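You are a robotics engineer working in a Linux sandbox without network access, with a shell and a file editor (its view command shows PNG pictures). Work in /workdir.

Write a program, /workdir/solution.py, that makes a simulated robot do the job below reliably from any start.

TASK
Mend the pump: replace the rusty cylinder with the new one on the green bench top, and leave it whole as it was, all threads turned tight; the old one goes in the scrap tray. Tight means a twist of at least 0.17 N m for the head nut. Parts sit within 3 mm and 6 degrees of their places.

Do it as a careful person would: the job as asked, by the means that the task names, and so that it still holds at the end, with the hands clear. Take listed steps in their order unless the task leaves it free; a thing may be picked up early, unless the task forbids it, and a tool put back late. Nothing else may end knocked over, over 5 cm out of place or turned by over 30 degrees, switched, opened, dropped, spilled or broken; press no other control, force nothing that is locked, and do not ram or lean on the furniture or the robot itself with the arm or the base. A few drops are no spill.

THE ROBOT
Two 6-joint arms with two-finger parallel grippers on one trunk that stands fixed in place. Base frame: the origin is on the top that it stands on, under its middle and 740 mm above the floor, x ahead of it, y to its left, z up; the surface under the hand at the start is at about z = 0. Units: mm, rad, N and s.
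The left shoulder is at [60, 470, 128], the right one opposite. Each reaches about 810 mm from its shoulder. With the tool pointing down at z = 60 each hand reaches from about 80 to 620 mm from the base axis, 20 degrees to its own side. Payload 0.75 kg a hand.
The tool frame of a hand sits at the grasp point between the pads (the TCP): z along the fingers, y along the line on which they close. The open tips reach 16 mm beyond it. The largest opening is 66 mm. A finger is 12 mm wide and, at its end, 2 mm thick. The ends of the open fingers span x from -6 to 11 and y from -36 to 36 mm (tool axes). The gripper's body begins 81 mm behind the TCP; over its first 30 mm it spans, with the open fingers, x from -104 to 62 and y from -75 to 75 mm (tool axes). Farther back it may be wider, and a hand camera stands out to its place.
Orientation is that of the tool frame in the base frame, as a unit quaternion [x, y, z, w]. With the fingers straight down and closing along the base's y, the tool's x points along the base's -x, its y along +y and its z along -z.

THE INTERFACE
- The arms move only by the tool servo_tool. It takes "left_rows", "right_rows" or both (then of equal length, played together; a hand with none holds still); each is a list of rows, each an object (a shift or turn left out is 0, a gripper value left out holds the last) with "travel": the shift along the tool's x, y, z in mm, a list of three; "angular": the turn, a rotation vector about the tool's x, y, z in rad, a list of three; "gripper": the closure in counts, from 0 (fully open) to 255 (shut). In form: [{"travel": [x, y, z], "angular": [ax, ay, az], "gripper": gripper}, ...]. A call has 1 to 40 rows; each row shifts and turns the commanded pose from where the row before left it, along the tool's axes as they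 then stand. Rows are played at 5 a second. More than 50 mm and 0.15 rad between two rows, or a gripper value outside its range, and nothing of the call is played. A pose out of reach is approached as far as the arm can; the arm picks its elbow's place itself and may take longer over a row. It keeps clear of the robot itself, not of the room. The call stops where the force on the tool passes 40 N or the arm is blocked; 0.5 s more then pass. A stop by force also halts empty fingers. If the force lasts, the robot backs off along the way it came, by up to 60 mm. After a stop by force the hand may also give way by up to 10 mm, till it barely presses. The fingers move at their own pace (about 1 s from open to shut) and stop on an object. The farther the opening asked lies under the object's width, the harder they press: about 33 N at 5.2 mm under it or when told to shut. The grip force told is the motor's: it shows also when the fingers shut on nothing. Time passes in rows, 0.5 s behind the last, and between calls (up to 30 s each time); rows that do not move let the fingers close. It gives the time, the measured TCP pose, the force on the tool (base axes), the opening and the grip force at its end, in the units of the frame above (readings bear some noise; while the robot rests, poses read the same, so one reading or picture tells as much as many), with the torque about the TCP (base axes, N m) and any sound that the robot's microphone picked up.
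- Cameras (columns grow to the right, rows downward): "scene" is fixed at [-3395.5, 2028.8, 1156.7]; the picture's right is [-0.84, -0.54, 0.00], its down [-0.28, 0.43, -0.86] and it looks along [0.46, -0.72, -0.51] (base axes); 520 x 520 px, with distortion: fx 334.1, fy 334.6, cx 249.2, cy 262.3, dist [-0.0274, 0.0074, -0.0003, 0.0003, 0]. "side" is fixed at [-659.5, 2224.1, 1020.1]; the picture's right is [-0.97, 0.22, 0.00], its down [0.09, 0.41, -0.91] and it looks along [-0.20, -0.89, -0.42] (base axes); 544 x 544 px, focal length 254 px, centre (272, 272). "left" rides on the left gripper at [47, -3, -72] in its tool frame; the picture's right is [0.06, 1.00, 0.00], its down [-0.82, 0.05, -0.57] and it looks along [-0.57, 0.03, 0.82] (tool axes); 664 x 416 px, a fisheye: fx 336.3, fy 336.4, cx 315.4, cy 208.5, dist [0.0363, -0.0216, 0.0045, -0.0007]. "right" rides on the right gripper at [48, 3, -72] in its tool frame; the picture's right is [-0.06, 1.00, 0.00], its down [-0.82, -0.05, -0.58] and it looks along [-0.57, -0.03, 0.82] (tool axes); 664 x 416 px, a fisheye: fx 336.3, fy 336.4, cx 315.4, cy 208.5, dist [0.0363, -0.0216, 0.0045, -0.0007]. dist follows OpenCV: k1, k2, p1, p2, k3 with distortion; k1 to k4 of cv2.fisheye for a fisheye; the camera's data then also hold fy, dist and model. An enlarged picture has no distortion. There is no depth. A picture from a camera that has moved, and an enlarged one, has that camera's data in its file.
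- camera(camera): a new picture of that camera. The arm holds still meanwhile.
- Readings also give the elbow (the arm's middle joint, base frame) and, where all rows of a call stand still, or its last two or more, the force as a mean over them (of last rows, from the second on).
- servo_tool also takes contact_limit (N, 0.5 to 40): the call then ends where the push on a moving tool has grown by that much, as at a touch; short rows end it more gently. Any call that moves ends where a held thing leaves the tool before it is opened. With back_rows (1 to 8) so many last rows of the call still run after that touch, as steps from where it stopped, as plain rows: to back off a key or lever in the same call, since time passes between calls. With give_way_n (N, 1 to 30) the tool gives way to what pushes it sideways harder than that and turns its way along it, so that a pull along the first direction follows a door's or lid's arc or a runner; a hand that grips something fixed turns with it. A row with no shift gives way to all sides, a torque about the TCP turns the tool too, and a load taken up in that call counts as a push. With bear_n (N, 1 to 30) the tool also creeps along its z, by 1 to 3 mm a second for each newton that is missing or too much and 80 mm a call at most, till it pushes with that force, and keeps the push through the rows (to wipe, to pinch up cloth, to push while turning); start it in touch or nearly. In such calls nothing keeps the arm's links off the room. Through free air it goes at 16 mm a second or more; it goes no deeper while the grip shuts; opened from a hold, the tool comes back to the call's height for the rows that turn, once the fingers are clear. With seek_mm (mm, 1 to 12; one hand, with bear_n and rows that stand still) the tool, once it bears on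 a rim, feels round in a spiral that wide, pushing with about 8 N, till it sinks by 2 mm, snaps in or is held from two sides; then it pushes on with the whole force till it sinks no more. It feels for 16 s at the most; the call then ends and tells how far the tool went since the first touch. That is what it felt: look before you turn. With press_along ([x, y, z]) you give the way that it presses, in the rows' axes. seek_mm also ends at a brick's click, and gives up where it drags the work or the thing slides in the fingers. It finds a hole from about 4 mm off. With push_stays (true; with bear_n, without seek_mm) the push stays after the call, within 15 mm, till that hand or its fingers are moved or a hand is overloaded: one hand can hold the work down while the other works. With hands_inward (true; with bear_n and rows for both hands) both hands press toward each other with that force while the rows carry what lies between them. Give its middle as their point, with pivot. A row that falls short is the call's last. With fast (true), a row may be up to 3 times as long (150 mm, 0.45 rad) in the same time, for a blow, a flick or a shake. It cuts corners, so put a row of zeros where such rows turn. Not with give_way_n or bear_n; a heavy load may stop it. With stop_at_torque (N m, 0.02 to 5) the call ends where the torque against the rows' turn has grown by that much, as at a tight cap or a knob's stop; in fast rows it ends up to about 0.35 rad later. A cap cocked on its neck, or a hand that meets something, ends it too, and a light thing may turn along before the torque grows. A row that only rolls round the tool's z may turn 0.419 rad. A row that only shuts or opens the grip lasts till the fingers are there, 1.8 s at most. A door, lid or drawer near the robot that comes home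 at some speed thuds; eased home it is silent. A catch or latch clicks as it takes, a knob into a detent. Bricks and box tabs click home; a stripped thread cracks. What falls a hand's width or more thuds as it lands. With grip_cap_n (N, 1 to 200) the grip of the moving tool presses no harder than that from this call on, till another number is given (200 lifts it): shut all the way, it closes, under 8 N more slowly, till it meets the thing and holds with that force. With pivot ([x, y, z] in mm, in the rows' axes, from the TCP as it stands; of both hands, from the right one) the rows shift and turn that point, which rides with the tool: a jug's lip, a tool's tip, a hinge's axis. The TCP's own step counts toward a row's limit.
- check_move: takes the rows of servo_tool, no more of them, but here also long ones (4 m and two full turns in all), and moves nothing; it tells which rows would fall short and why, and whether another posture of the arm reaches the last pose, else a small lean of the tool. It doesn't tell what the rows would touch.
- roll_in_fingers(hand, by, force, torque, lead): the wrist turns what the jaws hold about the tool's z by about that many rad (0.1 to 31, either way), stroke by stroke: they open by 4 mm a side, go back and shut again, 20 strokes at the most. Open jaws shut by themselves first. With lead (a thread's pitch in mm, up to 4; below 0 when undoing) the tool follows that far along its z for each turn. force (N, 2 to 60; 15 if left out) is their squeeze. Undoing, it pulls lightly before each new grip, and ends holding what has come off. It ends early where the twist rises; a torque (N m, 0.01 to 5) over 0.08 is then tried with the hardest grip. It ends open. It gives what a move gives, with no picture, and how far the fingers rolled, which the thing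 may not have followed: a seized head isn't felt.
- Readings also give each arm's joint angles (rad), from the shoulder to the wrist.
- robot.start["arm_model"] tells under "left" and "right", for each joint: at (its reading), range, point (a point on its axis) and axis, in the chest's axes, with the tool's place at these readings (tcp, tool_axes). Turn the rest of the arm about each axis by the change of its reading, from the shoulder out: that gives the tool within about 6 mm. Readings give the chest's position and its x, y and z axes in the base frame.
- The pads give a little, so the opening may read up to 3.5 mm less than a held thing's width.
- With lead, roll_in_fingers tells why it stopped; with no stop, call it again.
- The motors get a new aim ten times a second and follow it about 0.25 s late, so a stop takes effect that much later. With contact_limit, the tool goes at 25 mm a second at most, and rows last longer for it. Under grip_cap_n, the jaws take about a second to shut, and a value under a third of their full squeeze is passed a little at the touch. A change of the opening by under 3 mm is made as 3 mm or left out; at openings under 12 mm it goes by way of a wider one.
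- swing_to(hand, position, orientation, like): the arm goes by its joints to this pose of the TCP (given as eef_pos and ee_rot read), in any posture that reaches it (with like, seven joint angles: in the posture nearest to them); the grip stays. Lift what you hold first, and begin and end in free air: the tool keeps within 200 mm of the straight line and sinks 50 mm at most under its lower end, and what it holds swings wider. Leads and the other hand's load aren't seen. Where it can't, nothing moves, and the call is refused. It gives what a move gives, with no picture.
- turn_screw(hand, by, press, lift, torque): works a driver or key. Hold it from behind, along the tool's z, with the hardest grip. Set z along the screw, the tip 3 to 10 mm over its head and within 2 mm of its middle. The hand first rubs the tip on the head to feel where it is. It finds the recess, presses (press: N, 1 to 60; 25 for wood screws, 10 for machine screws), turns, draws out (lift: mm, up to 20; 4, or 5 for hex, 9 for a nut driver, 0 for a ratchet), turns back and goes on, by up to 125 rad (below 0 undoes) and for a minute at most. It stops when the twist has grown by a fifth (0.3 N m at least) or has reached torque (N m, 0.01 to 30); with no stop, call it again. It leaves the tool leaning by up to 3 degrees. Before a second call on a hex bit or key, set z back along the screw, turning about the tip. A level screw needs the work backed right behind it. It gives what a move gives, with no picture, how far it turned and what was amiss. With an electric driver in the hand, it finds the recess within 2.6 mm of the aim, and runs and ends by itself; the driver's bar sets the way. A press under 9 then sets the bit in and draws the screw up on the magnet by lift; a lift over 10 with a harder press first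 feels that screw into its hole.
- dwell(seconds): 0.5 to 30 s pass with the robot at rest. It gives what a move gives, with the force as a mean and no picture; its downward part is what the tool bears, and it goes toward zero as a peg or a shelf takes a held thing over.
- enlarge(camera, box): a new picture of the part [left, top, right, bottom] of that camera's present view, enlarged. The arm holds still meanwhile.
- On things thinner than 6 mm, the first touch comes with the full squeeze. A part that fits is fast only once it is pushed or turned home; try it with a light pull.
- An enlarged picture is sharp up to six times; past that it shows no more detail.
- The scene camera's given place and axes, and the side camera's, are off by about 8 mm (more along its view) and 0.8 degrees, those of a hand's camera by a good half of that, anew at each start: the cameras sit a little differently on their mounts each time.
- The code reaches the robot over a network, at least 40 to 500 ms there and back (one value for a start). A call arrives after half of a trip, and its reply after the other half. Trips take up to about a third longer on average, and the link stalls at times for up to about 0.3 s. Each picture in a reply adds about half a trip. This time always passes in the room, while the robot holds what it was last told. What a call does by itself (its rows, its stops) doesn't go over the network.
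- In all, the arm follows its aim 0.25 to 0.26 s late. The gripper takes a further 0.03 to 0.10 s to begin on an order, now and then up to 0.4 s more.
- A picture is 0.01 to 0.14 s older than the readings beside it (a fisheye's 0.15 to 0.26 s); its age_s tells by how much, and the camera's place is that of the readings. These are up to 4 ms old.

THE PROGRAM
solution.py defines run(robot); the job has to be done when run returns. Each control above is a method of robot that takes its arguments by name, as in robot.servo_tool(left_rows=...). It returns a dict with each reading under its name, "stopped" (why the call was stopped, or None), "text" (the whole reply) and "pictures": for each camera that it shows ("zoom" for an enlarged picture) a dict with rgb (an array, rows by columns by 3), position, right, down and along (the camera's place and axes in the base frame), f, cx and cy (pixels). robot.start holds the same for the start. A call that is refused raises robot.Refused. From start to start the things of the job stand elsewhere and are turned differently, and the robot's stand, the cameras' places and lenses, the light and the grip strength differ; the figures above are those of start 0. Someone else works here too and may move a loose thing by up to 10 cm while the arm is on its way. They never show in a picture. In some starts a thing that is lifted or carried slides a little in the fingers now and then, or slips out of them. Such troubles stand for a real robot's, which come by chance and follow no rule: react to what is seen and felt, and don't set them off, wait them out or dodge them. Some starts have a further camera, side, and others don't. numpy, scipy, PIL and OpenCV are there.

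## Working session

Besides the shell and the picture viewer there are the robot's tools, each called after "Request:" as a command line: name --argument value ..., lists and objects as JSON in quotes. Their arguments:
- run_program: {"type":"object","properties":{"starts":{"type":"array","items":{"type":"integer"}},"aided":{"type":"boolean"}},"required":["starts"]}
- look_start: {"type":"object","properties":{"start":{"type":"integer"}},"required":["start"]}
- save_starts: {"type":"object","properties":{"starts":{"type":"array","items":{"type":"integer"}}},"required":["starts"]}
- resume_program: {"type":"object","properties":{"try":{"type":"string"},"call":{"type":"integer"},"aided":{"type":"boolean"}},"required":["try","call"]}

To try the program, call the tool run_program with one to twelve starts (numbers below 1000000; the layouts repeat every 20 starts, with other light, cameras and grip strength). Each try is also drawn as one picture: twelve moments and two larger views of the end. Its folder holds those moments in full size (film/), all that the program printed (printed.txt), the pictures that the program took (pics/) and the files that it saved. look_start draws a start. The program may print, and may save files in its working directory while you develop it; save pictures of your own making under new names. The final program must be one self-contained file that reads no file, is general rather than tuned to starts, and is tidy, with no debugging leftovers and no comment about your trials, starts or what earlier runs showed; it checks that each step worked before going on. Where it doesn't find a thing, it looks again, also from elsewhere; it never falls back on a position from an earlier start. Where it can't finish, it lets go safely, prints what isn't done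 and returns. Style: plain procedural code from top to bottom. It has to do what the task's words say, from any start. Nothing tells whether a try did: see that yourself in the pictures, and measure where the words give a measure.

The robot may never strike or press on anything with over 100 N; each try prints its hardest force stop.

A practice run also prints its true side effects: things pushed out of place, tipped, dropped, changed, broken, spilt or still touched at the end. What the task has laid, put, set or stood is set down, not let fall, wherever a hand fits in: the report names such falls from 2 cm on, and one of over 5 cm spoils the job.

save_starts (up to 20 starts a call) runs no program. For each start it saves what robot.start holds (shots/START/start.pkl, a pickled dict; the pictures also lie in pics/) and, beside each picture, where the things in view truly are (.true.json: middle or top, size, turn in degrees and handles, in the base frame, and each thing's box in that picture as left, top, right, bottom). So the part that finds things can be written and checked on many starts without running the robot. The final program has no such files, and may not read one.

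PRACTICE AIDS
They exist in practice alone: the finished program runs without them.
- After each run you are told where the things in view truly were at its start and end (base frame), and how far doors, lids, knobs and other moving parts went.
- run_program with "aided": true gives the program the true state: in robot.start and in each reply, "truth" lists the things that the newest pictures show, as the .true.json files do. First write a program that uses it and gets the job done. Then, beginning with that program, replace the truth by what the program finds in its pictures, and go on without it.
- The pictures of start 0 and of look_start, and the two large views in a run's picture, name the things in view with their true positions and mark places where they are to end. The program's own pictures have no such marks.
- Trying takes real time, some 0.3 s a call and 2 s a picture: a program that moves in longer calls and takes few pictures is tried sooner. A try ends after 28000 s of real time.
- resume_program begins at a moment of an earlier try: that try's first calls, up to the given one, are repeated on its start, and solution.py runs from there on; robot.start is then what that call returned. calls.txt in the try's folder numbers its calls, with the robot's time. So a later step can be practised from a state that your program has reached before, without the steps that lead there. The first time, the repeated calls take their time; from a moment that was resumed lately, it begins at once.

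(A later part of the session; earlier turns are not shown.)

Request:
run_program --starts '[414,415,416,417,418,419,501,502,503,504,505,506]'

```text
start 414: the program ran to its end; ended at 1915 s after 776 calls; force stops 0; side effects: none; picture: runs/073_start414/film.png
truly, at the start (base frame, mm): cylinder middle [70.0, -255.0, 25.0], turned 145.0 degrees; valve plate middle [125.0, 125.0, 154.0], turned -90.0 degrees; head gasket middle [125.0, 125.0, 160.0], turned -90.0 degrees; head cover middle [125.0, 125.0, 176.0], turned -90.0 degrees; cylinder middle [125.0, -65.0, 125.0], turned -90.0 degrees; valve plate middle [125.0, -65.0, 154.0], turned -90.0 degrees; head gasket middle [125.0, -65.0, 160.0], turned -90.0 degrees; head cover middle [125.0, -65.0, 175.0], turned -90.0 degrees; head nut middle [164.0, 125.0, 194.0], turned -90.0 degrees; head nut middle [164.0, -65.0, 194.0], turned -90.0 degrees; rusty cylinder middle [125.0, 125.0, 125.0], turned -90.0 degrees; pump scrap top [283.0, 216.0, 4.0], turned -81.0 degrees; scrap tray middle [283.0, 216.0, 13.0], turned -81.0 degrees; leaflet middle [330.0, -208.0, 133.0], turned -94.0 degrees
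truly, at the end (base frame, mm): cylinder middle [125.0, 125.0, 125.0], turned 146.0 degrees; valve plate middle [-33.0, 250.0, 4.0], turned -60.0 degrees; head gasket middle [258.0, 371.0, 2.0], turned -150.0 degrees; head cover middle [258.0, 371.0, 18.0], turned -150.0 degrees; cylinder middle [125.0, -65.0, 125.0], turned -90.0 degrees; valve plate middle [125.0, -65.0, 154.0], turned -90.0 degrees; head gasket middle [125.0, -65.0, 160.0], turned -90.0 degrees; head cover middle [125.0, -65.0, 175.0], turned -90.0 degrees; copper pipe middle [124.0, -65.0, 189.0], turned -180.0 degrees; head nut middle [-17.0, 161.0, 10.0], turned 32.0 degrees; head nut middle [314.0, 101.0, 10.0], turned -57.0 degrees; head nut middle [86.0, -65.0, 194.0], turned -90.0 degrees; head nut middle [164.0, -65.0, 194.0], turned -90.0 degrees; rusty cylinder middle [282.0, 216.0, 29.0], turned -90.0 degrees; pump scrap top [283.0, 216.0, 4.0], turned -81.0 degrees; leaflet middle [330.0, -208.0, 133.0], turned -94.0 degrees
Setback: the plate is not where it was.
Setback: the plate lies where no hand gets at it.
Setback: the plate lies where no hand gets at it.
Setback: the plate lies where no hand gets at it.
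Setback: the plate lies where no hand gets at it.
Setback: the plate lies where no hand gets at it.
Setback: the plate lies where no hand gets at it.
Setback: the plate lies where no hand gets at it.
Setback: the plate lies where no hand gets at it.
Setback: the plate lies where no hand gets at it.
Setback: the plate lies where no hand gets at it.
Setback: the plate lies where no hand gets at it.
Setback: the plate lies where no hand gets at it.
Setback: the plate lies where no hand gets at it.
Setback: the plate lies where no hand gets at it.
Setback: the plate lies where no hand gets at it.
Setback: the plate lies where no hand gets at it.
Stopped: there were too many setbacks. Not done: build head, fit nuts, fit pipe.

start 415: the program ran to its end; ended at 1085 s after 543 calls; force stops 0; side effects: none; picture: runs/073_start415/film.png
truly, at the start (base frame, mm): cylinder middle [119.0, -272.0, 25.0], turned -68.0 degrees; valve plate middle [125.0, 75.0, 154.0], turned -90.0 degrees; head gasket middle [125.0, 75.0, 160.0], turned -90.0 degrees; head cover middle [125.0, 75.0, 176.0], turned -90.0 degrees; cylinder middle [125.0, -115.0, 125.0], turned -90.0 degrees; valve plate middle [125.0, -115.0, 154.0], turned -90.0 degrees; head gasket middle [125.0, -115.0, 160.0], turned -90.0 degrees; head cover middle [125.0, -115.0, 175.0], turned -90.0 degrees; copper pipe middle [125.0, -20.0, 203.0], turned -90.0 degrees; head nut middle [86.0, 75.0, 194.0], turned -90.0 degrees; head nut middle [164.0, 75.0, 194.0], turned -90.0 degrees; head nut middle [86.0, -115.0, 194.0], turned -90.0 degrees; head nut middle [164.0, -115.0, 194.0], turned -90.0 degrees; rusty cylinder middle [125.0, 75.0, 125.0], turned -90.0 degrees; pump scrap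 top [167.0, 274.0, 4.0], turned -60.0 degrees; leaflet middle [317.0, -307.0, 133.0], turned -94.0 degrees
truly, at the end (base frame, mm): cylinder middle [125.0, 75.0, 125.0], turned -94.0 degrees; valve plate middle [125.0, 74.0, 154.0], turned -90.0 degrees; head gasket middle [126.0, 75.0, 160.0], turned -90.0 degrees; head cover middle [126.0, 75.0, 175.0], turned -90.0 degrees; cylinder middle [125.0, -115.0, 125.0], turned -90.0 degrees; valve plate middle [125.0, -115.0, 154.0], turned -90.0 degrees; head gasket middle [125.0, -115.0, 160.0], turned -90.0 degrees; head cover middle [125.0, -115.0, 175.0], turned -90.0 degrees; copper pipe middle [126.0, -20.0, 203.0], turned -90.0 degrees; head nut middle [86.0, 75.0, 194.0], turned -12.0 degrees; head nut middle [164.0, 75.0, 194.0], turned 42.0 degrees; head nut middle [86.0, -115.0, 194.0], turned -90.0 degrees; head nut middle [164.0, -115.0, 194.0], turned -90.0 degrees; rusty cylinder middle [169.0, 273.0, 29.0], turned -90.0 degrees; pump scrap top [167.0, 274.0, 4.0], turned -60.0 degrees; leaflet middle [317.0, -307.0, 133.0], turned -94.0 degrees
The pump is mended.

start 416: the program ran to its end; ended at 2105 s after 822 calls; force stops 1, the hardest at 42 N; side effects: none; picture: runs/073_start416/film.png
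truly, at the start (base frame, mm): cylinder middle [297.0, 107.0, 25.0], turned 119.0 degrees; valve plate middle [175.0, 25.0, 154.0], turned -90.0 degrees; head gasket middle [175.0, 25.0, 160.0], turned -90.0 degrees; head cover middle [175.0, 25.0, 176.0], turned -90.0 degrees; cylinder middle [175.0, -165.0, 125.0], turned -90.0 degrees; valve plate middle [175.0, -165.0, 154.0], turned -90.0 degrees; head gasket middle [175.0, -165.0, 160.0], turned -90.0 degrees; head cover middle [175.0, -165.0, 175.0], turned -90.0 degrees; copper pipe middle [175.0, -70.0, 203.0], turned -90.0 degrees; head nut middle [136.0, 25.0, 194.0], turned -90.0 degrees; head nut middle [214.0, 25.0, 194.0], turned -90.0 degrees; head nut middle [136.0, -165.0, 194.0], turned -90.0 degrees; head nut middle [214.0, -165.0, 194.0], turned -90.0 degrees; rusty cylinder middle [175.0, 25.0, 125.0], turned -90.0 degrees; pump scrap top [179.0, 213.0, 4.0], turned -82.0 degrees; leaflet middle [381.0, -348.0, 133.0], turned -93.0 degrees
truly, at the end (base frame, mm): cylinder middle [303.0, 109.0, 25.0], turned 119.0 degrees; valve plate middle [217.0, 141.0, 29.0], turned -97.0 degrees; outlet valve middle [203.0, 186.0, 13.0], turned 21.0 degrees; head gasket middle [247.0, 96.0, 39.0], turned 2.0 degrees; head cover middle [150.0, 224.0, 27.0], turned 45.0 degrees; cylinder middle [175.0, -165.0, 125.0], turned -90.0 degrees; valve plate middle [175.0, -165.0, 154.0], turned -90.0 degrees; head gasket middle [175.0, -165.0, 160.0], turned -90.0 degrees; head cover middle [175.0, -165.0, 175.0], turned -90.0 degrees; copper pipe middle [174.0, -166.0, 189.0], turned -180.0 degrees; head nut middle [83.0, 183.0, 10.0], turned -147.0 degrees; head nut middle [320.0, 195.0, 10.0], turned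 125.0 degrees; head nut middle [136.0, -165.0, 194.0], turned -90.0 degrees; head nut middle [214.0, -165.0, 194.0], turned -90.0 degrees; rusty cylinder middle [172.0, 200.0, 60.0], turned 106.0 degrees; pump scrap top [164.0, 212.0, 4.0], turned -81.0 degrees
Setback: the gasket slipped out of the fingers.
Setback: the plate slipped out of the fingers.
Setback: the cylinder is not where it was.
Setback: the cylinder is not where it was.
Setback: stopped in row 13 (left hand): the force on the tool passed its limit at 42 N (the readings are from after the stop); the commanded pose is now the measured one.
Setback: the cylinder is not where it was.
Setback: the cylinder slipped out of the fingers.
Setback: the cylinder is not where it was.
Setback: the cylinder is not where it was.
Setback: the cylinder is not where it was.
Setback: the cylinder is not where it was.
Setback: the cylinder is not where it was.
Stopped: there were too many setbacks. Not done: scrap cylinder, fit cylinder, build head, fit nuts, fit pipe.

start 417: the program ran to its end; ended at 1245 s after 688 calls; force stops 0; side effects: none; picture: runs/073_start417/film.png
truly, at the start (base frame, mm): cylinder middle [296.0, 55.0, 25.0], turned -42.0 degrees; valve plate middle [175.0, 125.0, 154.0], turned -90.0 degrees; head gasket middle [175.0, 125.0, 160.0], turned -90.0 degrees; head cover middle [175.0, 125.0, 176.0], turned -90.0 degrees; cylinder middle [175.0, -65.0, 125.0], turned -90.0 degrees; valve plate middle [175.0, -65.0, 154.0], turned -90.0 degrees; head gasket middle [175.0, -65.0, 160.0], turned -90.0 degrees; head cover middle [175.0, -65.0, 175.0], turned -90.0 degrees; copper pipe middle [175.0, 30.0, 203.0], turned -90.0 degrees; head nut middle [214.0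, 125.0, 194.0], turned -90.0 degrees; rusty cylinder middle [175.0, 125.0, 125.0], turned -90.0 degrees; pump scrap top [244.0, 294.0, 4.0], turned -100.0 degrees; scrap tray middle [244.0, 294.0, 13.0], turned -100.0 degrees; leaflet middle [355.0, -233.0, 133.0], turned -90.0 degrees
truly, at the end (base frame, mm): cylinder middle [175.0, 125.0, 125.0], turned -12.0 degrees; valve plate middle [175.0, 125.0, 154.0], turned -90.0 degrees; head gasket middle [176.0, 124.0, 160.0], turned -90.0 degrees; head cover middle [176.0, 124.0, 175.0], turned -90.0 degrees; cylinder middle [175.0, -65.0, 125.0], turned -90.0 degrees; valve plate middle [175.0, -65.0, 154.0], turned -90.0 degrees; head gasket middle [175.0, -65.0, 160.0], turned -90.0 degrees; head cover middle [175.0, -65.0, 175.0], turned -90.0 degrees; copper pipe middle [176.0, 30.0, 203.0], turned -90.0 degrees; head nut middle [136.0, 125.0, 194.0], turned 12.0 degrees; head nut middle [214.0, 125.0, 194.0], turned 122.0 degrees; head nut middle [136.0, -65.0, 194.0], turned -90.0 degrees; head nut middle [214.0, -65.0, 194.0], turned -90.0 degrees; rusty cylinder middle [243.0, 294.0, 29.0], turned -60.0 degrees; pump scrap top [244.0, 294.0, 4.0], turned -100.0 degrees; leaflet middle [355.0, -233.0, 133.0], turned -90.0 degrees
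Setback: the pipe does not sit right.
Setback: the pipe is not where it was.
The pump is mended.

start 418: the program ran to its end; ended at 1208 s after 568 calls; force stops 0; side effects: none; picture: runs/073_start418/film.png
truly, at the start (base frame, mm): cylinder middle [57.0, -299.0, 25.0], turned 177.0 degrees; valve plate middle [175.0, 25.0, 154.0], turned -90.0 degrees; head gasket middle [175.0, 25.0, 160.0], turned -90.0 degrees; head cover middle [175.0, 25.0, 176.0], turned -90.0 degrees; cylinder middle [175.0, -165.0, 125.0], turned -90.0 degrees; valve plate middle [175.0, -165.0, 154.0], turned -90.0 degrees; head gasket middle [175.0, -165.0, 160.0], turned -90.0 degrees; head cover middle [175.0, -165.0, 175.0], turned -90.0 degrees; copper pipe middle [175.0, -70.0, 203.0], turned -90.0 degrees; head nut middle [136.0, 25.0, 194.0], turned -90.0 degrees; head nut middle [214.0, 25.0, 194.0], turned -90.0 degrees; head nut middle [136.0, -165.0, 194.0], turned -90.0 degrees; head nut middle [214.0, -165.0, 194.0], turned -90.0 degrees; rusty cylinder middle [175.0, 25.0, 125.0], turned -90.0 degrees; pump scrap top [227.0, 213.0, 4.0], turned -64.0 degrees; leaflet middle [352.0, -308.0, 133.0], turned -93.0 degrees
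truly, at the end (base frame, mm): cylinder middle [175.0, 24.0, 125.0], turned 132.0 degrees; valve plate middle [176.0, 26.0, 154.0], turned -90.0 degrees; head gasket middle [174.0, 25.0, 160.0], turned -90.0 degrees; head cover middle [174.0, 25.0, 175.0], turned -90.0 degrees; cylinder middle [175.0, -165.0, 125.0], turned -90.0 degrees; valve plate middle [175.0, -165.0, 154.0], turned -90.0 degrees; head gasket middle [175.0, -165.0, 160.0], turned -90.0 degrees; head cover middle [175.0, -165.0, 175.0], turned -90.0 degrees; copper pipe middle [174.0, -71.0, 203.0], turned -90.0 degrees; head nut middle [136.0, 25.0, 194.0], turned -2.0 degrees; head nut middle [214.0, 25.0, 194.0], turned 43.0 degrees; head nut middle [136.0, -165.0, 194.0], turned -90.0 degrees; head nut middle [214.0, -165.0, 194.0], turned -90.0 degrees; rusty cylinder middle [225.0, 214.0, 29.0], turned -90.0 degrees; pump scrap top [227.0, 213.0, 4.0], turned -64.0 degrees; leaflet middle [352.0, -308.0, 133.0], turned -93.0 degrees
The pump is mended.

start 419: the program ran to its end; ended at 1086 s after 550 calls; force stops 0; side effects: none; picture: runs/073_start419/film.png
truly, at the start (base frame, mm): cylinder middle [87.0, -299.0, 25.0], turned 36.0 degrees; valve plate middle [175.0, 125.0, 154.0], turned -90.0 degrees; head gasket middle [175.0, 125.0, 160.0], turned -90.0 degrees; head cover middle [175.0, 125.0, 176.0], turned -90.0 degrees; cylinder middle [175.0, -65.0, 125.0], turned -90.0 degrees; valve plate middle [175.0, -65.0, 154.0], turned -90.0 degrees; head gasket middle [175.0, -65.0, 160.0], turned -90.0 degrees; head cover middle [175.0, -65.0, 175.0], turned -90.0 degrees; copper pipe middle [175.0, 30.0, 203.0], turned -90.0 degrees; head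 nut middle [136.0, 125.0, 194.0], turned -90.0 degrees; head nut middle [214.0, 125.0, 194.0], turned -90.0 degrees; head nut middle [136.0, -65.0, 194.0], turned -90.0 degrees; head nut middle [214.0, -65.0, 194.0], turned -90.0 degrees; rusty cylinder middle [175.0, 125.0, 125.0], turned -90.0 degrees; pump scrap top [295.0, 299.0, 4.0], turned -58.0 degrees; leaflet middle [356.0, -256.0, 133.0], turned -91.0 degrees
truly, at the end (base frame, mm): cylinder middle [175.0, 126.0, 125.0], turned 115.0 degrees; valve plate middle [176.0, 124.0, 154.0], turned -90.0 degrees; head gasket middle [175.0, 124.0, 160.0], turned -90.0 degrees; head cover middle [175.0, 124.0, 175.0], turned -90.0 degrees; cylinder middle [175.0, -65.0, 125.0], turned -90.0 degrees; valve plate middle [175.0, -65.0, 154.0], turned -90.0 degrees; head gasket middle [175.0, -65.0, 160.0], turned -90.0 degrees; head cover middle [175.0, -65.0, 175.0], turned -90.0 degrees; copper pipe middle [175.0, 30.0, 203.0], turned -90.0 degrees; head nut middle [136.0, 125.0, 194.0], turned -32.0 degrees; head nut middle [214.0, 125.0, 194.0], turned -8.0 degrees; head nut middle [136.0, -65.0, 194.0], turned -90.0 degrees; head nut middle [214.0, -65.0, 194.0], turned -90.0 degrees; rusty cylinder middle [295.0, 300.0, 29.0], turned -90.0 degrees; pump scrap top [295.0, 299.0, 4.0], turned -58.0 degrees; leaflet middle [356.0, -256.0, 133.0], turned -91.0 degrees
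The pump is mended.

start 501: the program ran to its end; ended at 1436 s after 730 calls; force stops 0; side effects: none; picture: runs/073_start501/film.png
truly, at the start (base frame, mm): cylinder middle [179.0, -219.0, 25.0], turned 48.0 degrees; valve plate middle [125.0, 125.0, 154.0], turned -90.0 degrees; head gasket middle [125.0, 125.0, 160.0], turned -90.0 degrees; head cover middle [125.0, 125.0, 176.0], turned -90.0 degrees; cylinder middle [125.0, -65.0, 125.0], turned -90.0 degrees; head cover middle [125.0, -65.0, 175.0], turned -90.0 degrees; head nut middle [164.0, 125.0, 194.0], turned -90.0 degrees; rusty cylinder middle [125.0, 125.0, 125.0], turned -90.0 degrees; pump scrap top [213.0, 317.0, 4.0], turned -95.0 degrees; leaflet middle [339.0, -265.0, 133.0], turned -90.0 degrees; scrap tray middle [213.0, 317.0, 13.0], turned -95.0 degrees
truly, at the end (base frame, mm): cylinder middle [125.0, 125.0, 125.0], turned 37.0 degrees; valve plate middle [125.0, 125.0, 154.0], turned -90.0 degrees; head gasket middle [125.0, 125.0, 160.0], turned -90.0 degrees; head cover middle [126.0, 124.0, 175.0], turned -90.0 degrees; cylinder middle [125.0, -65.0, 125.0], turned -90.0 degrees; valve plate middle [125.0, -65.0, 154.0], turned -90.0 degrees; head gasket middle [125.0, -65.0, 160.0], turned -90.0 degrees; head cover middle [125.0, -65.0, 175.0], turned -90.0 degrees; copper pipe middle [126.0, 29.0, 203.0], turned -90.0 degrees; head nut middle [86.0, 125.0, 194.0], turned 18.0 degrees; head nut middle [164.0, 125.0, 194.0], turned 20.0 degrees; head nut middle [86.0, -65.0, 194.0], turned -90.0 degrees; head nut middle [164.0, -65.0, 194.0], turned -90.0 degrees; rusty cylinder middle [213.0, 317.0, 29.0], turned -90.0 degrees; pump scrap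 top [213.0, 317.0, 4.0], turned -95.0 degrees; leaflet middle [339.0, -265.0, 133.0], turned -90.0 degrees
Setback: the gasket slipped out of the fingers.
The pump is mended.

start 502: the program ran to its end; ended at 1155 s after 577 calls; force stops 0; side effects: none; picture: runs/073_start502/film.png
truly, at the start (base frame, mm): cylinder middle [114.0, -326.0, 25.0], turned -97.0 degrees; valve plate middle [175.0, 25.0, 154.0], turned -90.0 degrees; head gasket middle [175.0, 25.0, 160.0], turned -90.0 degrees; head cover middle [175.0, 25.0, 176.0], turned -90.0 degrees; cylinder middle [175.0, -165.0, 125.0], turned -90.0 degrees; valve plate middle [175.0, -165.0, 154.0], turned -90.0 degrees; head gasket middle [175.0, -165.0, 160.0], turned -90.0 degrees; head cover middle [175.0, -165.0, 175.0], turned -90.0 degrees; copper pipe middle [175.0, -70.0, 203.0], turned -90.0 degrees; head nut middle [136.0, 25.0, 194.0], turned -90.0 degrees; head nut middle [214.0, 25.0, 194.0], turned -90.0 degrees; head nut middle [136.0, -165.0, 194.0], turned -90.0 degrees; head nut middle [214.0, -165.0, 194.0], turned -90.0 degrees; rusty cylinder middle [175.0, 25.0, 125.0], turned -90.0 degrees; pump scrap top [139.0, 223.0, 4.0], turned -111.0 degrees; leaflet middle [369.0, -326.0, 133.0], turned -96.0 degrees
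truly, at the end (base frame, mm): cylinder middle [175.0, 25.0, 125.0], turned -142.0 degrees; valve plate middle [175.0, 25.0, 154.0], turned -90.0 degrees; head gasket middle [175.0, 24.0, 160.0], turned -90.0 degrees; head cover middle [175.0, 24.0, 175.0], turned -90.0 degrees; cylinder middle [175.0, -165.0, 125.0], turned -90.0 degrees; valve plate middle [175.0, -165.0, 154.0], turned -90.0 degrees; head gasket middle [175.0, -165.0, 160.0], turned -90.0 degrees; head cover middle [175.0, -165.0, 175.0], turned -90.0 degrees; copper pipe middle [175.0, -70.0, 203.0], turned -90.0 degrees; head nut middle [136.0, 25.0, 194.0], turned -1.0 degrees; head nut middle [214.0, 25.0, 194.0], turned 34.0 degrees; head nut middle [136.0, -165.0, 194.0], turned -90.0 degrees; head nut middle [214.0, -165.0, 194.0], turned -90.0 degrees; rusty cylinder middle [139.0, 222.0, 29.0], turned -90.0 degrees; pump scrap top [139.0, 223.0, 4.0], turned -111.0 degrees; leaflet middle [369.0, -326.0, 133.0], turned -96.0 degrees
The pump is mended.

start 503: the program ran to its end; ended at 1060 s after 561 calls; force stops 0; side effects: none; picture: runs/073_start503/film.png
truly, at the start (base frame, mm): cylinder middle [186.0, -297.0, 25.0], turned -50.0 degrees; valve plate middle [125.0, 75.0, 154.0], turned -90.0 degrees; head gasket middle [125.0, 75.0, 160.0], turned -90.0 degrees; head cover middle [125.0, 75.0, 176.0], turned -90.0 degrees; cylinder middle [125.0, -115.0, 125.0], turned -90.0 degrees; valve plate middle [125.0, -115.0, 154.0], turned -90.0 degrees; head gasket middle [125.0, -115.0, 160.0], turned -90.0 degrees; head cover middle [125.0, -115.0, 175.0], turned -90.0 degrees; head nut middle [164.0, -115.0, 194.0], turned -90.0 degrees;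 rusty cylinder middle [125.0, 75.0, 125.0], turned -90.0 degrees; pump scrap top [46.0, 237.0, 4.0], turned -54.0 degrees; leaflet middle [342.0, -219.0, 133.0], turned -91.0 degrees; chip shield middle [150.0, 690.0, 29.0], turned 0.0 degrees; collet block middle [150.0, 740.0, 9.0], turned -90.0 degrees
truly, at the end (base frame, mm): cylinder middle [126.0, 75.0, 125.0], turned -16.0 degrees; valve plate middle [125.0, 74.0, 154.0], turned -90.0 degrees; head gasket middle [125.0, 74.0, 160.0], turned -90.0 degrees; head cover middle [125.0, 75.0, 175.0], turned -90.0 degrees; cylinder middle [125.0, -115.0, 125.0], turned -90.0 degrees; valve plate middle [125.0, -115.0, 154.0], turned -90.0 degrees; head gasket middle [125.0, -115.0, 160.0], turned -90.0 degrees; head cover middle [125.0, -115.0, 175.0], turned -90.0 degrees; copper pipe middle [125.0, -21.0, 203.0], turned -90.0 degrees; head nut middle [86.0, 75.0, 194.0], turned 45.0 degrees; head nut middle [164.0, 75.0, 194.0], turned 51.0 degrees; head nut middle [86.0, -115.0, 194.0], turned -90.0 degrees; head nut middle [164.0, -115.0, 194.0], turned -90.0 degrees; rusty cylinder middle [45.0, 237.0, 29.0], turned -45.0 degrees; pump scrap top [46.0, 237.0, 4.0], turned -54.0 degrees; leaflet middle [342.0, -219.0, 133.0], turned -91.0 degrees
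The pump is mended.

start 504: the program ran to its end; ended at 1023 s after 547 calls; force stops 0; side effects: none; picture: runs/073_start504/film.png
truly, at the start (base frame, mm): cylinder middle [164.0, -298.0, 25.0], turned 40.0 degrees; valve plate middle [125.0, 75.0, 154.0], turned -90.0 degrees; head gasket middle [125.0, 75.0, 160.0], turned -90.0 degrees; head cover middle [125.0, 75.0, 176.0], turned -90.0 degrees; cylinder middle [125.0, -115.0, 125.0], turned -90.0 degrees; valve plate middle [125.0, -115.0, 154.0], turned -90.0 degrees; head gasket middle [125.0, -115.0, 160.0], turned -90.0 degrees; head cover middle [125.0, -115.0, 175.0], turned -90.0 degrees; copper pipe middle [125.0, -20.0, 203.0], turned -90.0 degrees; head nut middle [164.0, 75.0, 194.0], turned -90.0 degrees; head nut middle [164.0, -115.0, 194.0], turned -90.0 degrees; rusty cylinder middle [125.0, 75.0, 125.0], turned -90.0 degrees; pump scrap top [111.0, 282.0, 4.0], turned -121.0 degrees; leaflet middle [322.0, -326.0, 133.0], turned -91.0 degrees; scrap tray middle [111.0, 282.0, 13.0], turned -121.0 degrees
truly, at the end (base frame, mm): cylinder middle [125.0, 75.0, 125.0], turned 120.0 degrees; valve plate middle [125.0, 74.0, 154.0], turned -90.0 degrees; head gasket middle [125.0, 74.0, 160.0], turned -90.0 degrees; head cover middle [125.0, 74.0, 175.0], turned -90.0 degrees; cylinder middle [125.0, -115.0, 125.0], turned -90.0 degrees; valve plate middle [125.0, -115.0, 154.0], turned -90.0 degrees; head gasket middle [125.0, -115.0, 160.0], turned -90.0 degrees; head cover middle [125.0, -115.0, 175.0], turned -90.0 degrees; copper pipe middle [124.0, -20.0, 203.0], turned -90.0 degrees; head nut middle [86.0, 75.0, 194.0], turned 36.0 degrees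; head nut middle [164.0, 75.0, 194.0], turned 50.0 degrees; head nut middle [86.0, -115.0, 194.0], turned -90.0 degrees; head nut middle [164.0, -115.0, 194.0], turned -90.0 degrees; rusty cylinder middle [111.0, 283.0, 29.0], turned -90.0 degrees; pump scrap top [111.0, 282.0, 4.0], turned -121.0 degrees; leaflet middle [322.0, -326.0, 133.0], turned -91.0 degrees
The pump is mended.

start 505: the program ran to its end; ended at 1431 s after 545 calls; force stops 0; side effects: none; picture: runs/073_start505/film.png
truly, at the start (base frame, mm): cylinder middle [91.0, -277.0, 25.0], turned 2.0 degrees; valve plate middle [125.0, 125.0, 154.0], turned -90.0 degrees; head gasket middle [125.0, 125.0, 160.0], turned -90.0 degrees; head cover middle [125.0, 125.0, 176.0], turned -90.0 degrees; cylinder middle [125.0, -65.0, 125.0], turned -90.0 degrees; valve plate middle [125.0, -65.0, 154.0], turned -90.0 degrees; head gasket middle [125.0, -65.0, 160.0], turned -90.0 degrees; head cover middle [125.0, -65.0, 175.0], turned -90.0 degrees; copper pipe middle [125.0, 30.0, 203.0], turned -90.0 degrees; head nut middle [86.0, 125.0, 194.0], turned -90.0 degrees; head nut middle [164.0, 125.0, 194.0], turned -90.0 degrees; head nut middle [86.0, -65.0, 194.0], turned -90.0 degrees; head nut middle [164.0, -65.0, 194.0], turned -90.0 degrees; rusty cylinder middle [125.0, 125.0, 125.0], turned -90.0 degrees; pump scrap top [273.0, 291.0, 4.0], turned -56.0 degrees; scrap tray middle [273.0, 291.0, 13.0], turned -56.0 degrees
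truly, at the end (base frame, mm): cylinder middle [125.0, 126.0, 125.0], turned 66.0 degrees; valve plate middle [239.0, 106.0, 4.0], turned -178.0 degrees; outlet valve middle [307.0, 57.0, 9.0], turned 133.0 degrees; head gasket middle [-35.0, 251.0, 2.0], turned -60.0 degrees; head cover middle [-35.0, 251.0, 18.0], turned -60.0 degrees; cylinder middle [125.0, -65.0, 125.0], turned -90.0 degrees; valve plate middle [125.0, -65.0, 154.0], turned -90.0 degrees; head gasket middle [125.0, -65.0, 160.0], turned -90.0 degrees; head cover middle [125.0, -65.0, 175.0], turned -90.0 degrees; copper pipe middle [125.0, -66.0, 189.0], turned -180.0 degrees; head nut middle [-67.0, 102.0, 10.0], turned -88.0 degrees; head nut middle [279.0, 129.0, 10.0], turned -178.0 degrees; head nut middle [86.0, -65.0, 194.0], turned -90.0 degrees; head nut middle [164.0, -65.0, 194.0], turned -90.0 degrees; rusty cylinder middle [274.0, 291.0, 29.0], turned -90.0 degrees; leaflet middle [316.0, -221.0, 133.0], turned -86.0 degrees
Setback: a nut does not stand on its stud.
Setback: the cylinder is not where it was.
Setback: the plate slipped out of the fingers.
Setback: the plate lies where no hand gets at it.
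Setback: the plate lies where no hand gets at it.
Setback: the plate lies where no hand gets at it.
Setback: the plate lies where no hand gets at it.
Setback: the plate lies where no hand gets at it.
Setback: the plate lies where no hand gets at it.
Setback: the plate lies where no hand gets at it.
Setback: the plate lies where no hand gets at it.
Setback: the plate lies where no hand gets at it.
Stopped: there were too many setbacks. Not done: build head, fit nuts, fit pipe.

start 506: the program ran to its end; ended at 1243 s after 639 calls; force stops 0; side effects: none; picture: runs/073_start506/film.png
truly, at the start (base frame, mm): cylinder middle [211.0, -227.0, 25.0], turned 131.0 degrees; head gasket middle [175.0, 125.0, 160.0], turned -90.0 degrees; head cover middle [175.0, 125.0, 176.0], turned -90.0 degrees; cylinder middle [175.0, -65.0, 125.0], turned -90.0 degrees; valve plate middle [175.0, -65.0, 154.0], turned -90.0 degrees; head gasket middle [175.0, -65.0, 160.0], turned -90.0 degrees; head cover middle [175.0, -65.0, 175.0], turned -90.0 degrees; copper pipe middle [175.0, 30.0, 203.0], turned -90.0 degrees; head nut middle [136.0, 125.0, 194.0], turned -90.0 degrees; head nut middle [214.0, 125.0, 194.0], turned -90.0 degrees; head nut middle [136.0, -65.0, 194.0], turned -90.0 degrees; head nut middle [214.0, -65.0, 194.0], turned -90.0 degrees; rusty cylinder middle [175.0, 125.0, 125.0], turned -90.0 degrees; pump scrap top [355.0, 140.0, 4.0], turned 113.0 degrees; leaflet middle [370.0, -303.0, 133.0], turned -92.0 degrees; scrap tray middle [355.0, 140.0, 13.0], turned 113.0 degrees
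truly, at the end (base frame, mm): cylinder middle [174.0, 125.0, 125.0], turned -147.0 degrees; valve plate middle [175.0, 124.0, 154.0], turned -90.0 degrees; head gasket middle [175.0, 124.0, 160.0], turned -90.0 degrees; head cover middle [175.0, 124.0, 175.0], turned -90.0 degrees; cylinder middle [175.0, -65.0, 125.0], turned -90.0 degrees; valve plate middle [175.0, -65.0, 154.0], turned -90.0 degrees; head gasket middle [175.0, -65.0, 160.0], turned -90.0 degrees; head cover middle [175.0, -65.0, 175.0], turned -90.0 degrees; copper pipe middle [176.0, 29.0, 203.0], turned -90.0 degrees; head nut middle [136.0, 125.0, 194.0], turned -32.0 degrees; head nut middle [214.0, 125.0, 194.0], turned 47.0 degrees; head nut middle [136.0, -65.0, 194.0], turned -90.0 degrees; head nut middle [214.0, -65.0, 194.0], turned -90.0 degrees; rusty cylinder middle [354.0, 139.0, 29.0], turned -61.0 degrees; pump scrap top [355.0, 140.0, 4.0], turned 113.0 degrees; leaflet middle [370.0, -303.0, 133.0], turned -92.0 degrees
Setback: the cylinder is not where it was.
Setback: the cylinder slipped out of the fingers.
The pump is mended.
```

```bash
cd /workdir; grep -vE "truth|locate" runs/073_start505/dev.txt | cut -c1-170 | awk '/SETBACK/{n++} n<6' | grep -B7 -A22 -E "SETBACK" | head -130
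```

```text
[58 p21] CHECKPOINT park_pipe
[69 p23] close in nut [-0.  -1.5  0.3] [-0.1 -0.1  0.1]
[83 p24]    spot left 0.96 54 nut [-0.  -0.3 -0.1] [ 0. -0. -0.] at [-39.   94.7 190.2]
[87 p24] grab nut 23.0
[88 p24]   pull [-1.   1.   2.4] [ 0.4 -0.2 -0.1] F [1.2, -4.4, 0.8] slack [-5 -1 -8  4  3 -4] open 23.0
[93 p24]   ! servo_tool  ['heard: thud']
[98 p25]    spot left 0.32 18 nut [0. 0. 0.] [0. 0. 0.] at [-39.   95.  190.3]
[98 p25] SETBACK strip_head a nut does not stand on its stud
[98 p25] CHECKPOINT call98
[113 p29]   guess nut 4 0.69 0.35 [-192.   72.    8.] 163
[122 p32] closely nut 3 0.76 0.47 [-191.   73.    5.] 179
[122 p32]    found left 
[130 p34] close in nut [ 0.4 -0.7  0.6] [-0.   0.  -0.2]
[144 p35]    spot left 1.00 56 nut [0.1 0.5 0.2] [-0. -0. -0.] at [ 39.1  95.5 190.5]
[148 p35] grab nut 23.0
[149 p35]   pull [ 0.  -0.6  5.2] [-0.2  0.   0.1] F [0.7, -4.0, 1.9] slack [ 0  0  0 -1  3 -2] open 23.0
[152 p36]    grip left 0.96 54 nut [-0.9 -0.1 -0. ] [-0.  0. -0.] at [ 37.9  92.5 210.4] 0.4
[154 p37]    grip left 0.93 52 nut [-0.1 -0.   0. ] [-0. -0.  0.] at [153.9  99.7  35.4] 0.2
[156 p37]    press [-1.2 -0.3 -0.5] [ 0.3  0.2 -0.1] F [1.3, -1.4, 7.6] slack [ -3   1   5   0 -11  -1] open 23.0
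[160 p38]    spot left 0.95 53 nut [-0.6 -0.   0.6] [ 0. -0. -0.] at [153.4  99.4   0.1]
[170 p40] close in gasket [-0.5  0.8  0.8] [ 0.2 -0.   0.1]
[171 p40] grab gasket 57.7
[174 p41]    grip left 0.92 161 gasket [-0.4 -0.  -0.5] [ 0.1 -0.  -0.1] at [  1.   96.8 204.2] 0.5
[176 p42]    grip left 0.94 166 gasket [0. 0. 0.] [-0. -0.  0.] at [-158.1  216.1   37.1] 1.0
[178 p42]    press [-0.4  0.   0.1] [-0.1  0.1  0.1] F [-0.2, 3.2, 2.8] slack [ 0  8  2 -2 -7 -1] open 57.7
[182 p43]    spot left 0.95 168 gasket [-0.1  0.  -0.4] [0.  0.1 0. ] at [-160.5  220.2    0.2]
[192 p45] close in plate [-0.7  1.4 -2.4] [ 0.4  0.1 -0.3]
[193 p45] grab plate 55.4
[196 p46]    grip left 0.95 113 plate [ 0.2  0.1 -0.3] [-0. -0.  0.] at [ -0.4  95.5 204.6] 0.5
[198 p47]    grip left 0.97 115 plate [-0.1  0.1  0.1] [-0.1  0.  -0. ] at [230.8  53.8  36.1] 0.6
--
[223 p53]    press [ 1.6 -0.2  0.1] [-0.  -0.3 -0.1] F [-3.5, 2.0, 3.2] slack [ 1  3  5  3 -4  0] open 54.5
[227 p54]    spot left 0.90 97 cylinder [-0.2  0.3 -0.9] [0. 0. 0.] at [149.4 261.5   3.7]
[227 p54] CHECKPOINT scrap_cylinder
[228 p54]   option right 0.5 34 -15
[229 p54]   option right 0.6 39 -15
[232 p55]    spot right 0.93 100 cylinder [-1.3 -0.2  0.6] [-0.1  0.  -0. ] at [ -35.3 -307.3    0.8]
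[234 p56]    spot right 0.12 12 cylinder [0. 0. 0.] [0. 0. 0.] at [ -35.3 -307.3    0.8]
[234 p56] SETBACK fit_cylinder the cylinder is not where it was
[234 p56] CHECKPOINT call234
[247 p60]   guess cylinder 4 0.78 0.39 [  55. -344.   26.] 1
[256 p63] closely cylinder 3 0.79 0.40 [  55. -344.   26.] 180
[256 p63]    found right 
[258 p63]   option right 0.5 10 -30
[259 p63]   option right 0.6 19 -30
[261 p64]    spot right 0.92 96 cylinder [ 1.  -0.5  0.7] [-0.1 -0.1  0. ] at [  55.6 -344.6    0.9]
[263 p65]    spot right 0.92 90 cylinder [-0.1  0.8 -0.3] [0.1 0.  0. ] at [  55.5 -343.9    0.6]
[267 p65] close in cylinder [-0.7  0.1 -0.3] [ 0.   0.1 -0.1]
[268 p65] grab cylinder 54.3
[271 p66]    grip right 0.89 85 cylinder [ 0.4 -0.2  0.2] [ 0.2  0.  -0.1] at [  35.8 -332.2   39.5] 0.4
[273 p67]    grip right 0.69 66 cylinder [ 0.2 -0.  -0.1] [ 0.   0.1 -0. ] at [ -4.6  22.5 210.3] 0.8
[275 p68]    grip right 0.71 68 cylinder [-0.  0.  0.] [-0. -0.  0.] at [  0.6  21.2 157.5] 1.2
[278 p69]    grip right 0.69 66 cylinder [ 0.  0. -0.] [-0.  0.  0.] at [  0.2  96.1 145.6] 0.3
[280 p70]    grip right 0.69 66 cylinder [ 0.1 -0.1 -0.1] [ 0.   0.1 -0. ] at [  0.8  95.  132.4] 0.3
[283 p70]   above [-0.2 -0.9 -5.2] [-0.4  0.   0.1]
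[284 p70]    press [-0.1 -0.8 -0.2] [-0.  -0.1 -0. ] F [0.3, -4.9, -6.9] slack [-1  4 -4  3  0 -1] open 54.3
[285 p71]    grip right 0.73 70 cylinder [-0.1  0.   0.1] [-0. -0.  0.] at [  0.5  94.4 127.6] 0.2
[286 p71]    press [-0.2 -1.1  0.7] [ 0.1  0.  -0. ] F [0.8, -9.5, -7.3] slack [-1  7  0 -1 -5  2] open 54.3
[290 p72]    spot right 0.92 90 cylinder [0.3 0.8 0.8] [ 0.  -0.1 -0. ] at [  0.3  95.8 100.8]
[291 p72] CHECKPOINT fit_cylinder
[295 p73]    spot left 0.99 120 plate [0.3 0.5 0.6] [-0.  0. -0.] at [229.2  54.2   0.5]
[295 p73]    spot left 0.89 64 valve [-0.1  0.1 -0.5] [ 0. -0.  0.] at [229.1  54.3  -0.1]
[297 p74]    spot left 0.97 114 plate [-0.1 -0.8  0.4] [-0.1  0.   0. ] at [229.1  53.4   0.9]
[297 p74]    spot left 0.88 63 valve [-0.2  0.1 -0.5] [ 0. -0.  0.] at [228.9  53.4   0.4]
[299 p74] close in plate [-1.   0.9 -1.1] [ 0.3  0.1 -0. ]
[300 p74] grab plate 55.4
[303 p75]    grip left 0.91 100 plate [0.2 0.1 1.1] [-0.6 -0.1  0. ] at [227.9  55.3  20.8] 0.5
[304 p75]   ! servo_tool stopped in row 23 (left hand): the held thing left the tool; the commanded pose is now the measured one ['heard: thud']
[304 p75] SETBACK build_head the plate slipped out of the fingers
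[304 p75] CHECKPOINT call304
[317 p79]   guess plate 4 0.75 0.38 [114.  76.   4.] 0
[326 p82] closely plate 3 0.85 0.55 [114.  76.   4.] 0
[326 p82]    found left 
[336 p85]    spot left 0.35 75 valve [0. 0. 0.] [0. 0. 0.] at [114.  76.   0.]
[348 p89]   guess valve 4 0.68 0.26 [-161.  220.   29.] 37
[357 p92] closely valve 3 0.49 0.23 [-161.  222.   33.] 133
[357 p92]   guess valve 4 0.58 0.38 [181.  26.  16.] 125
[366 p95] closely valve 3 0.83 0.52 [182.  27.   9.] 90
[366 p95]    found left 
[367 p95] SETBACK build_head the plate lies where no hand gets at it
[367 p95] CHECKPOINT call367
[379 p99]   guess plate 4 0.75 0.50 [114.  76.   4.] 1
[388 p102] closely plate 3 0.83 0.51 [114.  76.   4.] 0
[388 p102]    found left 
[389 p102] SETBACK build_head the plate lies where no hand gets at it
[389 p102] CHECKPOINT call389
[401 p106]   guess plate 4 0.85 0.52 [114.  76.   4.] 0
[410 p109] closely plate 3 0.83 0.51 [114.  76.   4.] 0
[410 p109]    found left 
```

```bash
cd /workdir; grep -vE "truth|locate" runs/073_start414/dev.txt | cut -c1-170 | awk '/SETBACK/{n++} n<3' | grep -B12 -A22 -E "SETBACK" | head -70
```

```text
[141 p35] grab gasket 57.8
[144 p36]    grip left 0.89 157 gasket [-0.4  0.   0.2] [-0.1  0.2 -0.2] at [  0.2  94.3 203. ] 0.4
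[146 p37]    grip left 0.86 153 gasket [-0.1  0.1  0.1] [-0.2  0.1  0. ] at [127.3 337.6  37.6] 1.0
[148 p37]    press [ 0.5 -0.5 -0.3] [-0.   0.2  0.4] F [-2.9, -1.6, 9.6] slack [  1   2   6  -3 -10  -5] open 57.8
[152 p38]    spot left 0.97 170 gasket [-0.3 -0.2 -1.1] [ 0.1  0.1 -0.1] at [130.7 338.9  -0.3]
[161 p40] close in plate [-0.1 -0.4  0.1] [ 0.1 -0.  -0. ]
[162 p40] grab plate 55.4
[165 p41]    grip left 0.76 84 plate [ 0.3  0.  -1. ] [0.3 0.2 0. ] at [ -0.5  94.1 206.2] 0.3
[167 p42]    grip left 0.73 80 plate [ 0.1 -0.1  4.1] [-0.1 -0.1  0. ] at [-152.2  219.3   31.5] 0.8
[169 p42]    press [-0.7 -0.8  0.2] [0.1 0.1 0. ] F [-0.9, -2.2, 9.5] slack [  1   4   7  -4 -11   4] open 55.3
[173 p43]    spot left 0.68 80 plate [-0.1  0.3  1.3] [-0.   0.   0.2] at [-156.3  219.7    1.5]
[173 p43]    spot left 0.53 38 valve [0. 0. 0.] [0. 0. 0.] at [-156.3  219.7    1.5]
[173 p43] SETBACK strip_head the plate is not where it was
[173 p43] CHECKPOINT call173
[186 p47]   guess plate 4 0.56 0.16 [279.   1.  35.] 40
[195 p50] closely plate 3 0.33 0.20 [263. -10.  12.] 146
[195 p50]   guess plate 4 0.35 0.21 [-62. 326.  48.] 106
[195 p50]   guess plate 4 0.34 0.20 [-156.  221.    4.] 176
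[195 p50]   guess plate 4 0.33 0.20 [-177.  275.   30.] 155
[195 p50]   guess plate 4 0.33 0.22 [-168.  217.   34.] 25
[195 p50]   guess plate 4 0.33 0.22 [-156.  221.    8.] 2
[195 p50]   guess plate 4 0.28 0.17 [-151.  226.   32.] 146
[195 p50]   guess plate 4 0.28 0.18 [-153.  224.   23.] 25
[195 p50]   guess plate 4 0.28 0.19 [-154.  224.   29.] 3
[195 p50]   guess plate 4 0.27 0.18 [-156.  220.    8.] 2
[207 p54]   guess plate 4 0.51 0.27 [-269.   78.   33.] 118
[216 p57] closely plate 3 0.32 0.18 [-269.   73.   31.] 62
[216 p57]   guess plate 4 0.36 0.18 [  3.  35. 174.] 40
[216 p57]   guess plate 4 0.36 0.21 [-157.  219.    6.] 178
[216 p57]   guess plate 4 0.34 0.17 [  5. 137. 159.] 52
[216 p57]   guess plate 4 0.31 0.21 [-157.  219.    7.] 3
[216 p57]   guess plate 4 0.28 0.16 [ -6. 148. 129.] 66
[216 p57]   guess plate 4 0.30 0.21 [-157.  219.    6.] 3
[216 p57]   guess plate 4 0.22 0.13 [-57. 325.  45.] 103
[216 p57]   guess plate 4 0.26 0.17 [-59. 337.  24.] 104
--
[346 p97]   guess valve 4 0.67 0.13 [-12.  94. 148.] 36
[355 p100] closely valve 3 0.90 0.15 [  5. 113. 101.] 97
[355 p100]   guess valve 4 0.71 0.10 [111. 228.   8.] 144
[355 p100]   guess valve 4 0.61 0.12 [199. 241.  14.] 77
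[355 p100]   guess valve 4 0.61 0.11 [ -9.  83. 146.] 33
[355 p100]   guess valve 4 0.62 0.08 [-19.  94. 143.] 44
[355 p100]   guess valve 4 1.00 0.02 [-26.  86. 134.] 46
[355 p100]   guess valve 4 0.41 0.12 [112. 231.  25.] 125
[355 p100]   guess valve 4 0.00 0.00 [209. 235.   4.] 129
[355 p100]   guess valve 4 0.00 0.00 [-34.  78. 131.] 39
[355 p100]   guess valve 4 0.00 0.00 [-23.  70. 135.] 33
[355 p100]   guess valve 4 0.32 0.24 [-27. 171. 145.] 51
[355 p100] SETBACK strip_head the plate lies where no hand gets at it
[355 p100] CHECKPOINT call355
[365 p103]   guess plate 3 0.66 0.42 [ 156. -455.   55.] 79
[365 p103] closely plate 0 0.63 0.41 [ 153. -453.   57.] 79
[365 p103]   guess plate 3 0.64 0.41 [ 126. -441.   56.] 78
[365 p103] closely plate 0 0.63 0.37 [ 153. -457.   42.] 79
[365 p103]   guess plate 3 0.64 0.41 [ 165. -454.   79.] 78
[365 p103] closely plate 0 0.62 0.37 [ 167. -463.   41.] 101
[365 p103]   guess plate 3 0.62 0.40 [ 168. -448.  112.] 78
[365 p103]   guess plate 3 0.61 0.38 [ 147. -450.   59.] 79
[365 p103]   guess plate 3 0.58 0.37 [ 146. -445.   81.] 78
[365 p103]   guess plate 3 0.51 0.34 [ 171. -466.   46.] 76
[365 p103]   guess plate 3 0.49 0.32 [ 185. -475.   39.] 103
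[365 p103]   guess plate 3 0.49 0.30 [ 247. -505.   43.] 78
[365 p103]   guess plate 3 0.50 0.28 [ 130. -432.  105.] 78
[365 p103]   guess plate 3 0.46 0.31 [ 261. -516.   30.] 76
[365 p103]   guess plate 3 0.45 0.31 [ 229. -500.   27.] 77
[365 p103]   guess plate 3 0.42 0.27 [ 261. -515.   32.] 104
[365 p103]   guess plate 3 0.42 0.28 [ 210. -487.   41.] 103
[365 p103]   guess plate 3 0.40 0.27 [ 283. -526.   32.] 76
[374 p106]   guess plate 3 0.52 0.35 [ 282. -214.   29.] 84
[374 p106] closely plate 0 0.36 0.22 [ 286. -210.   43.] 90
```

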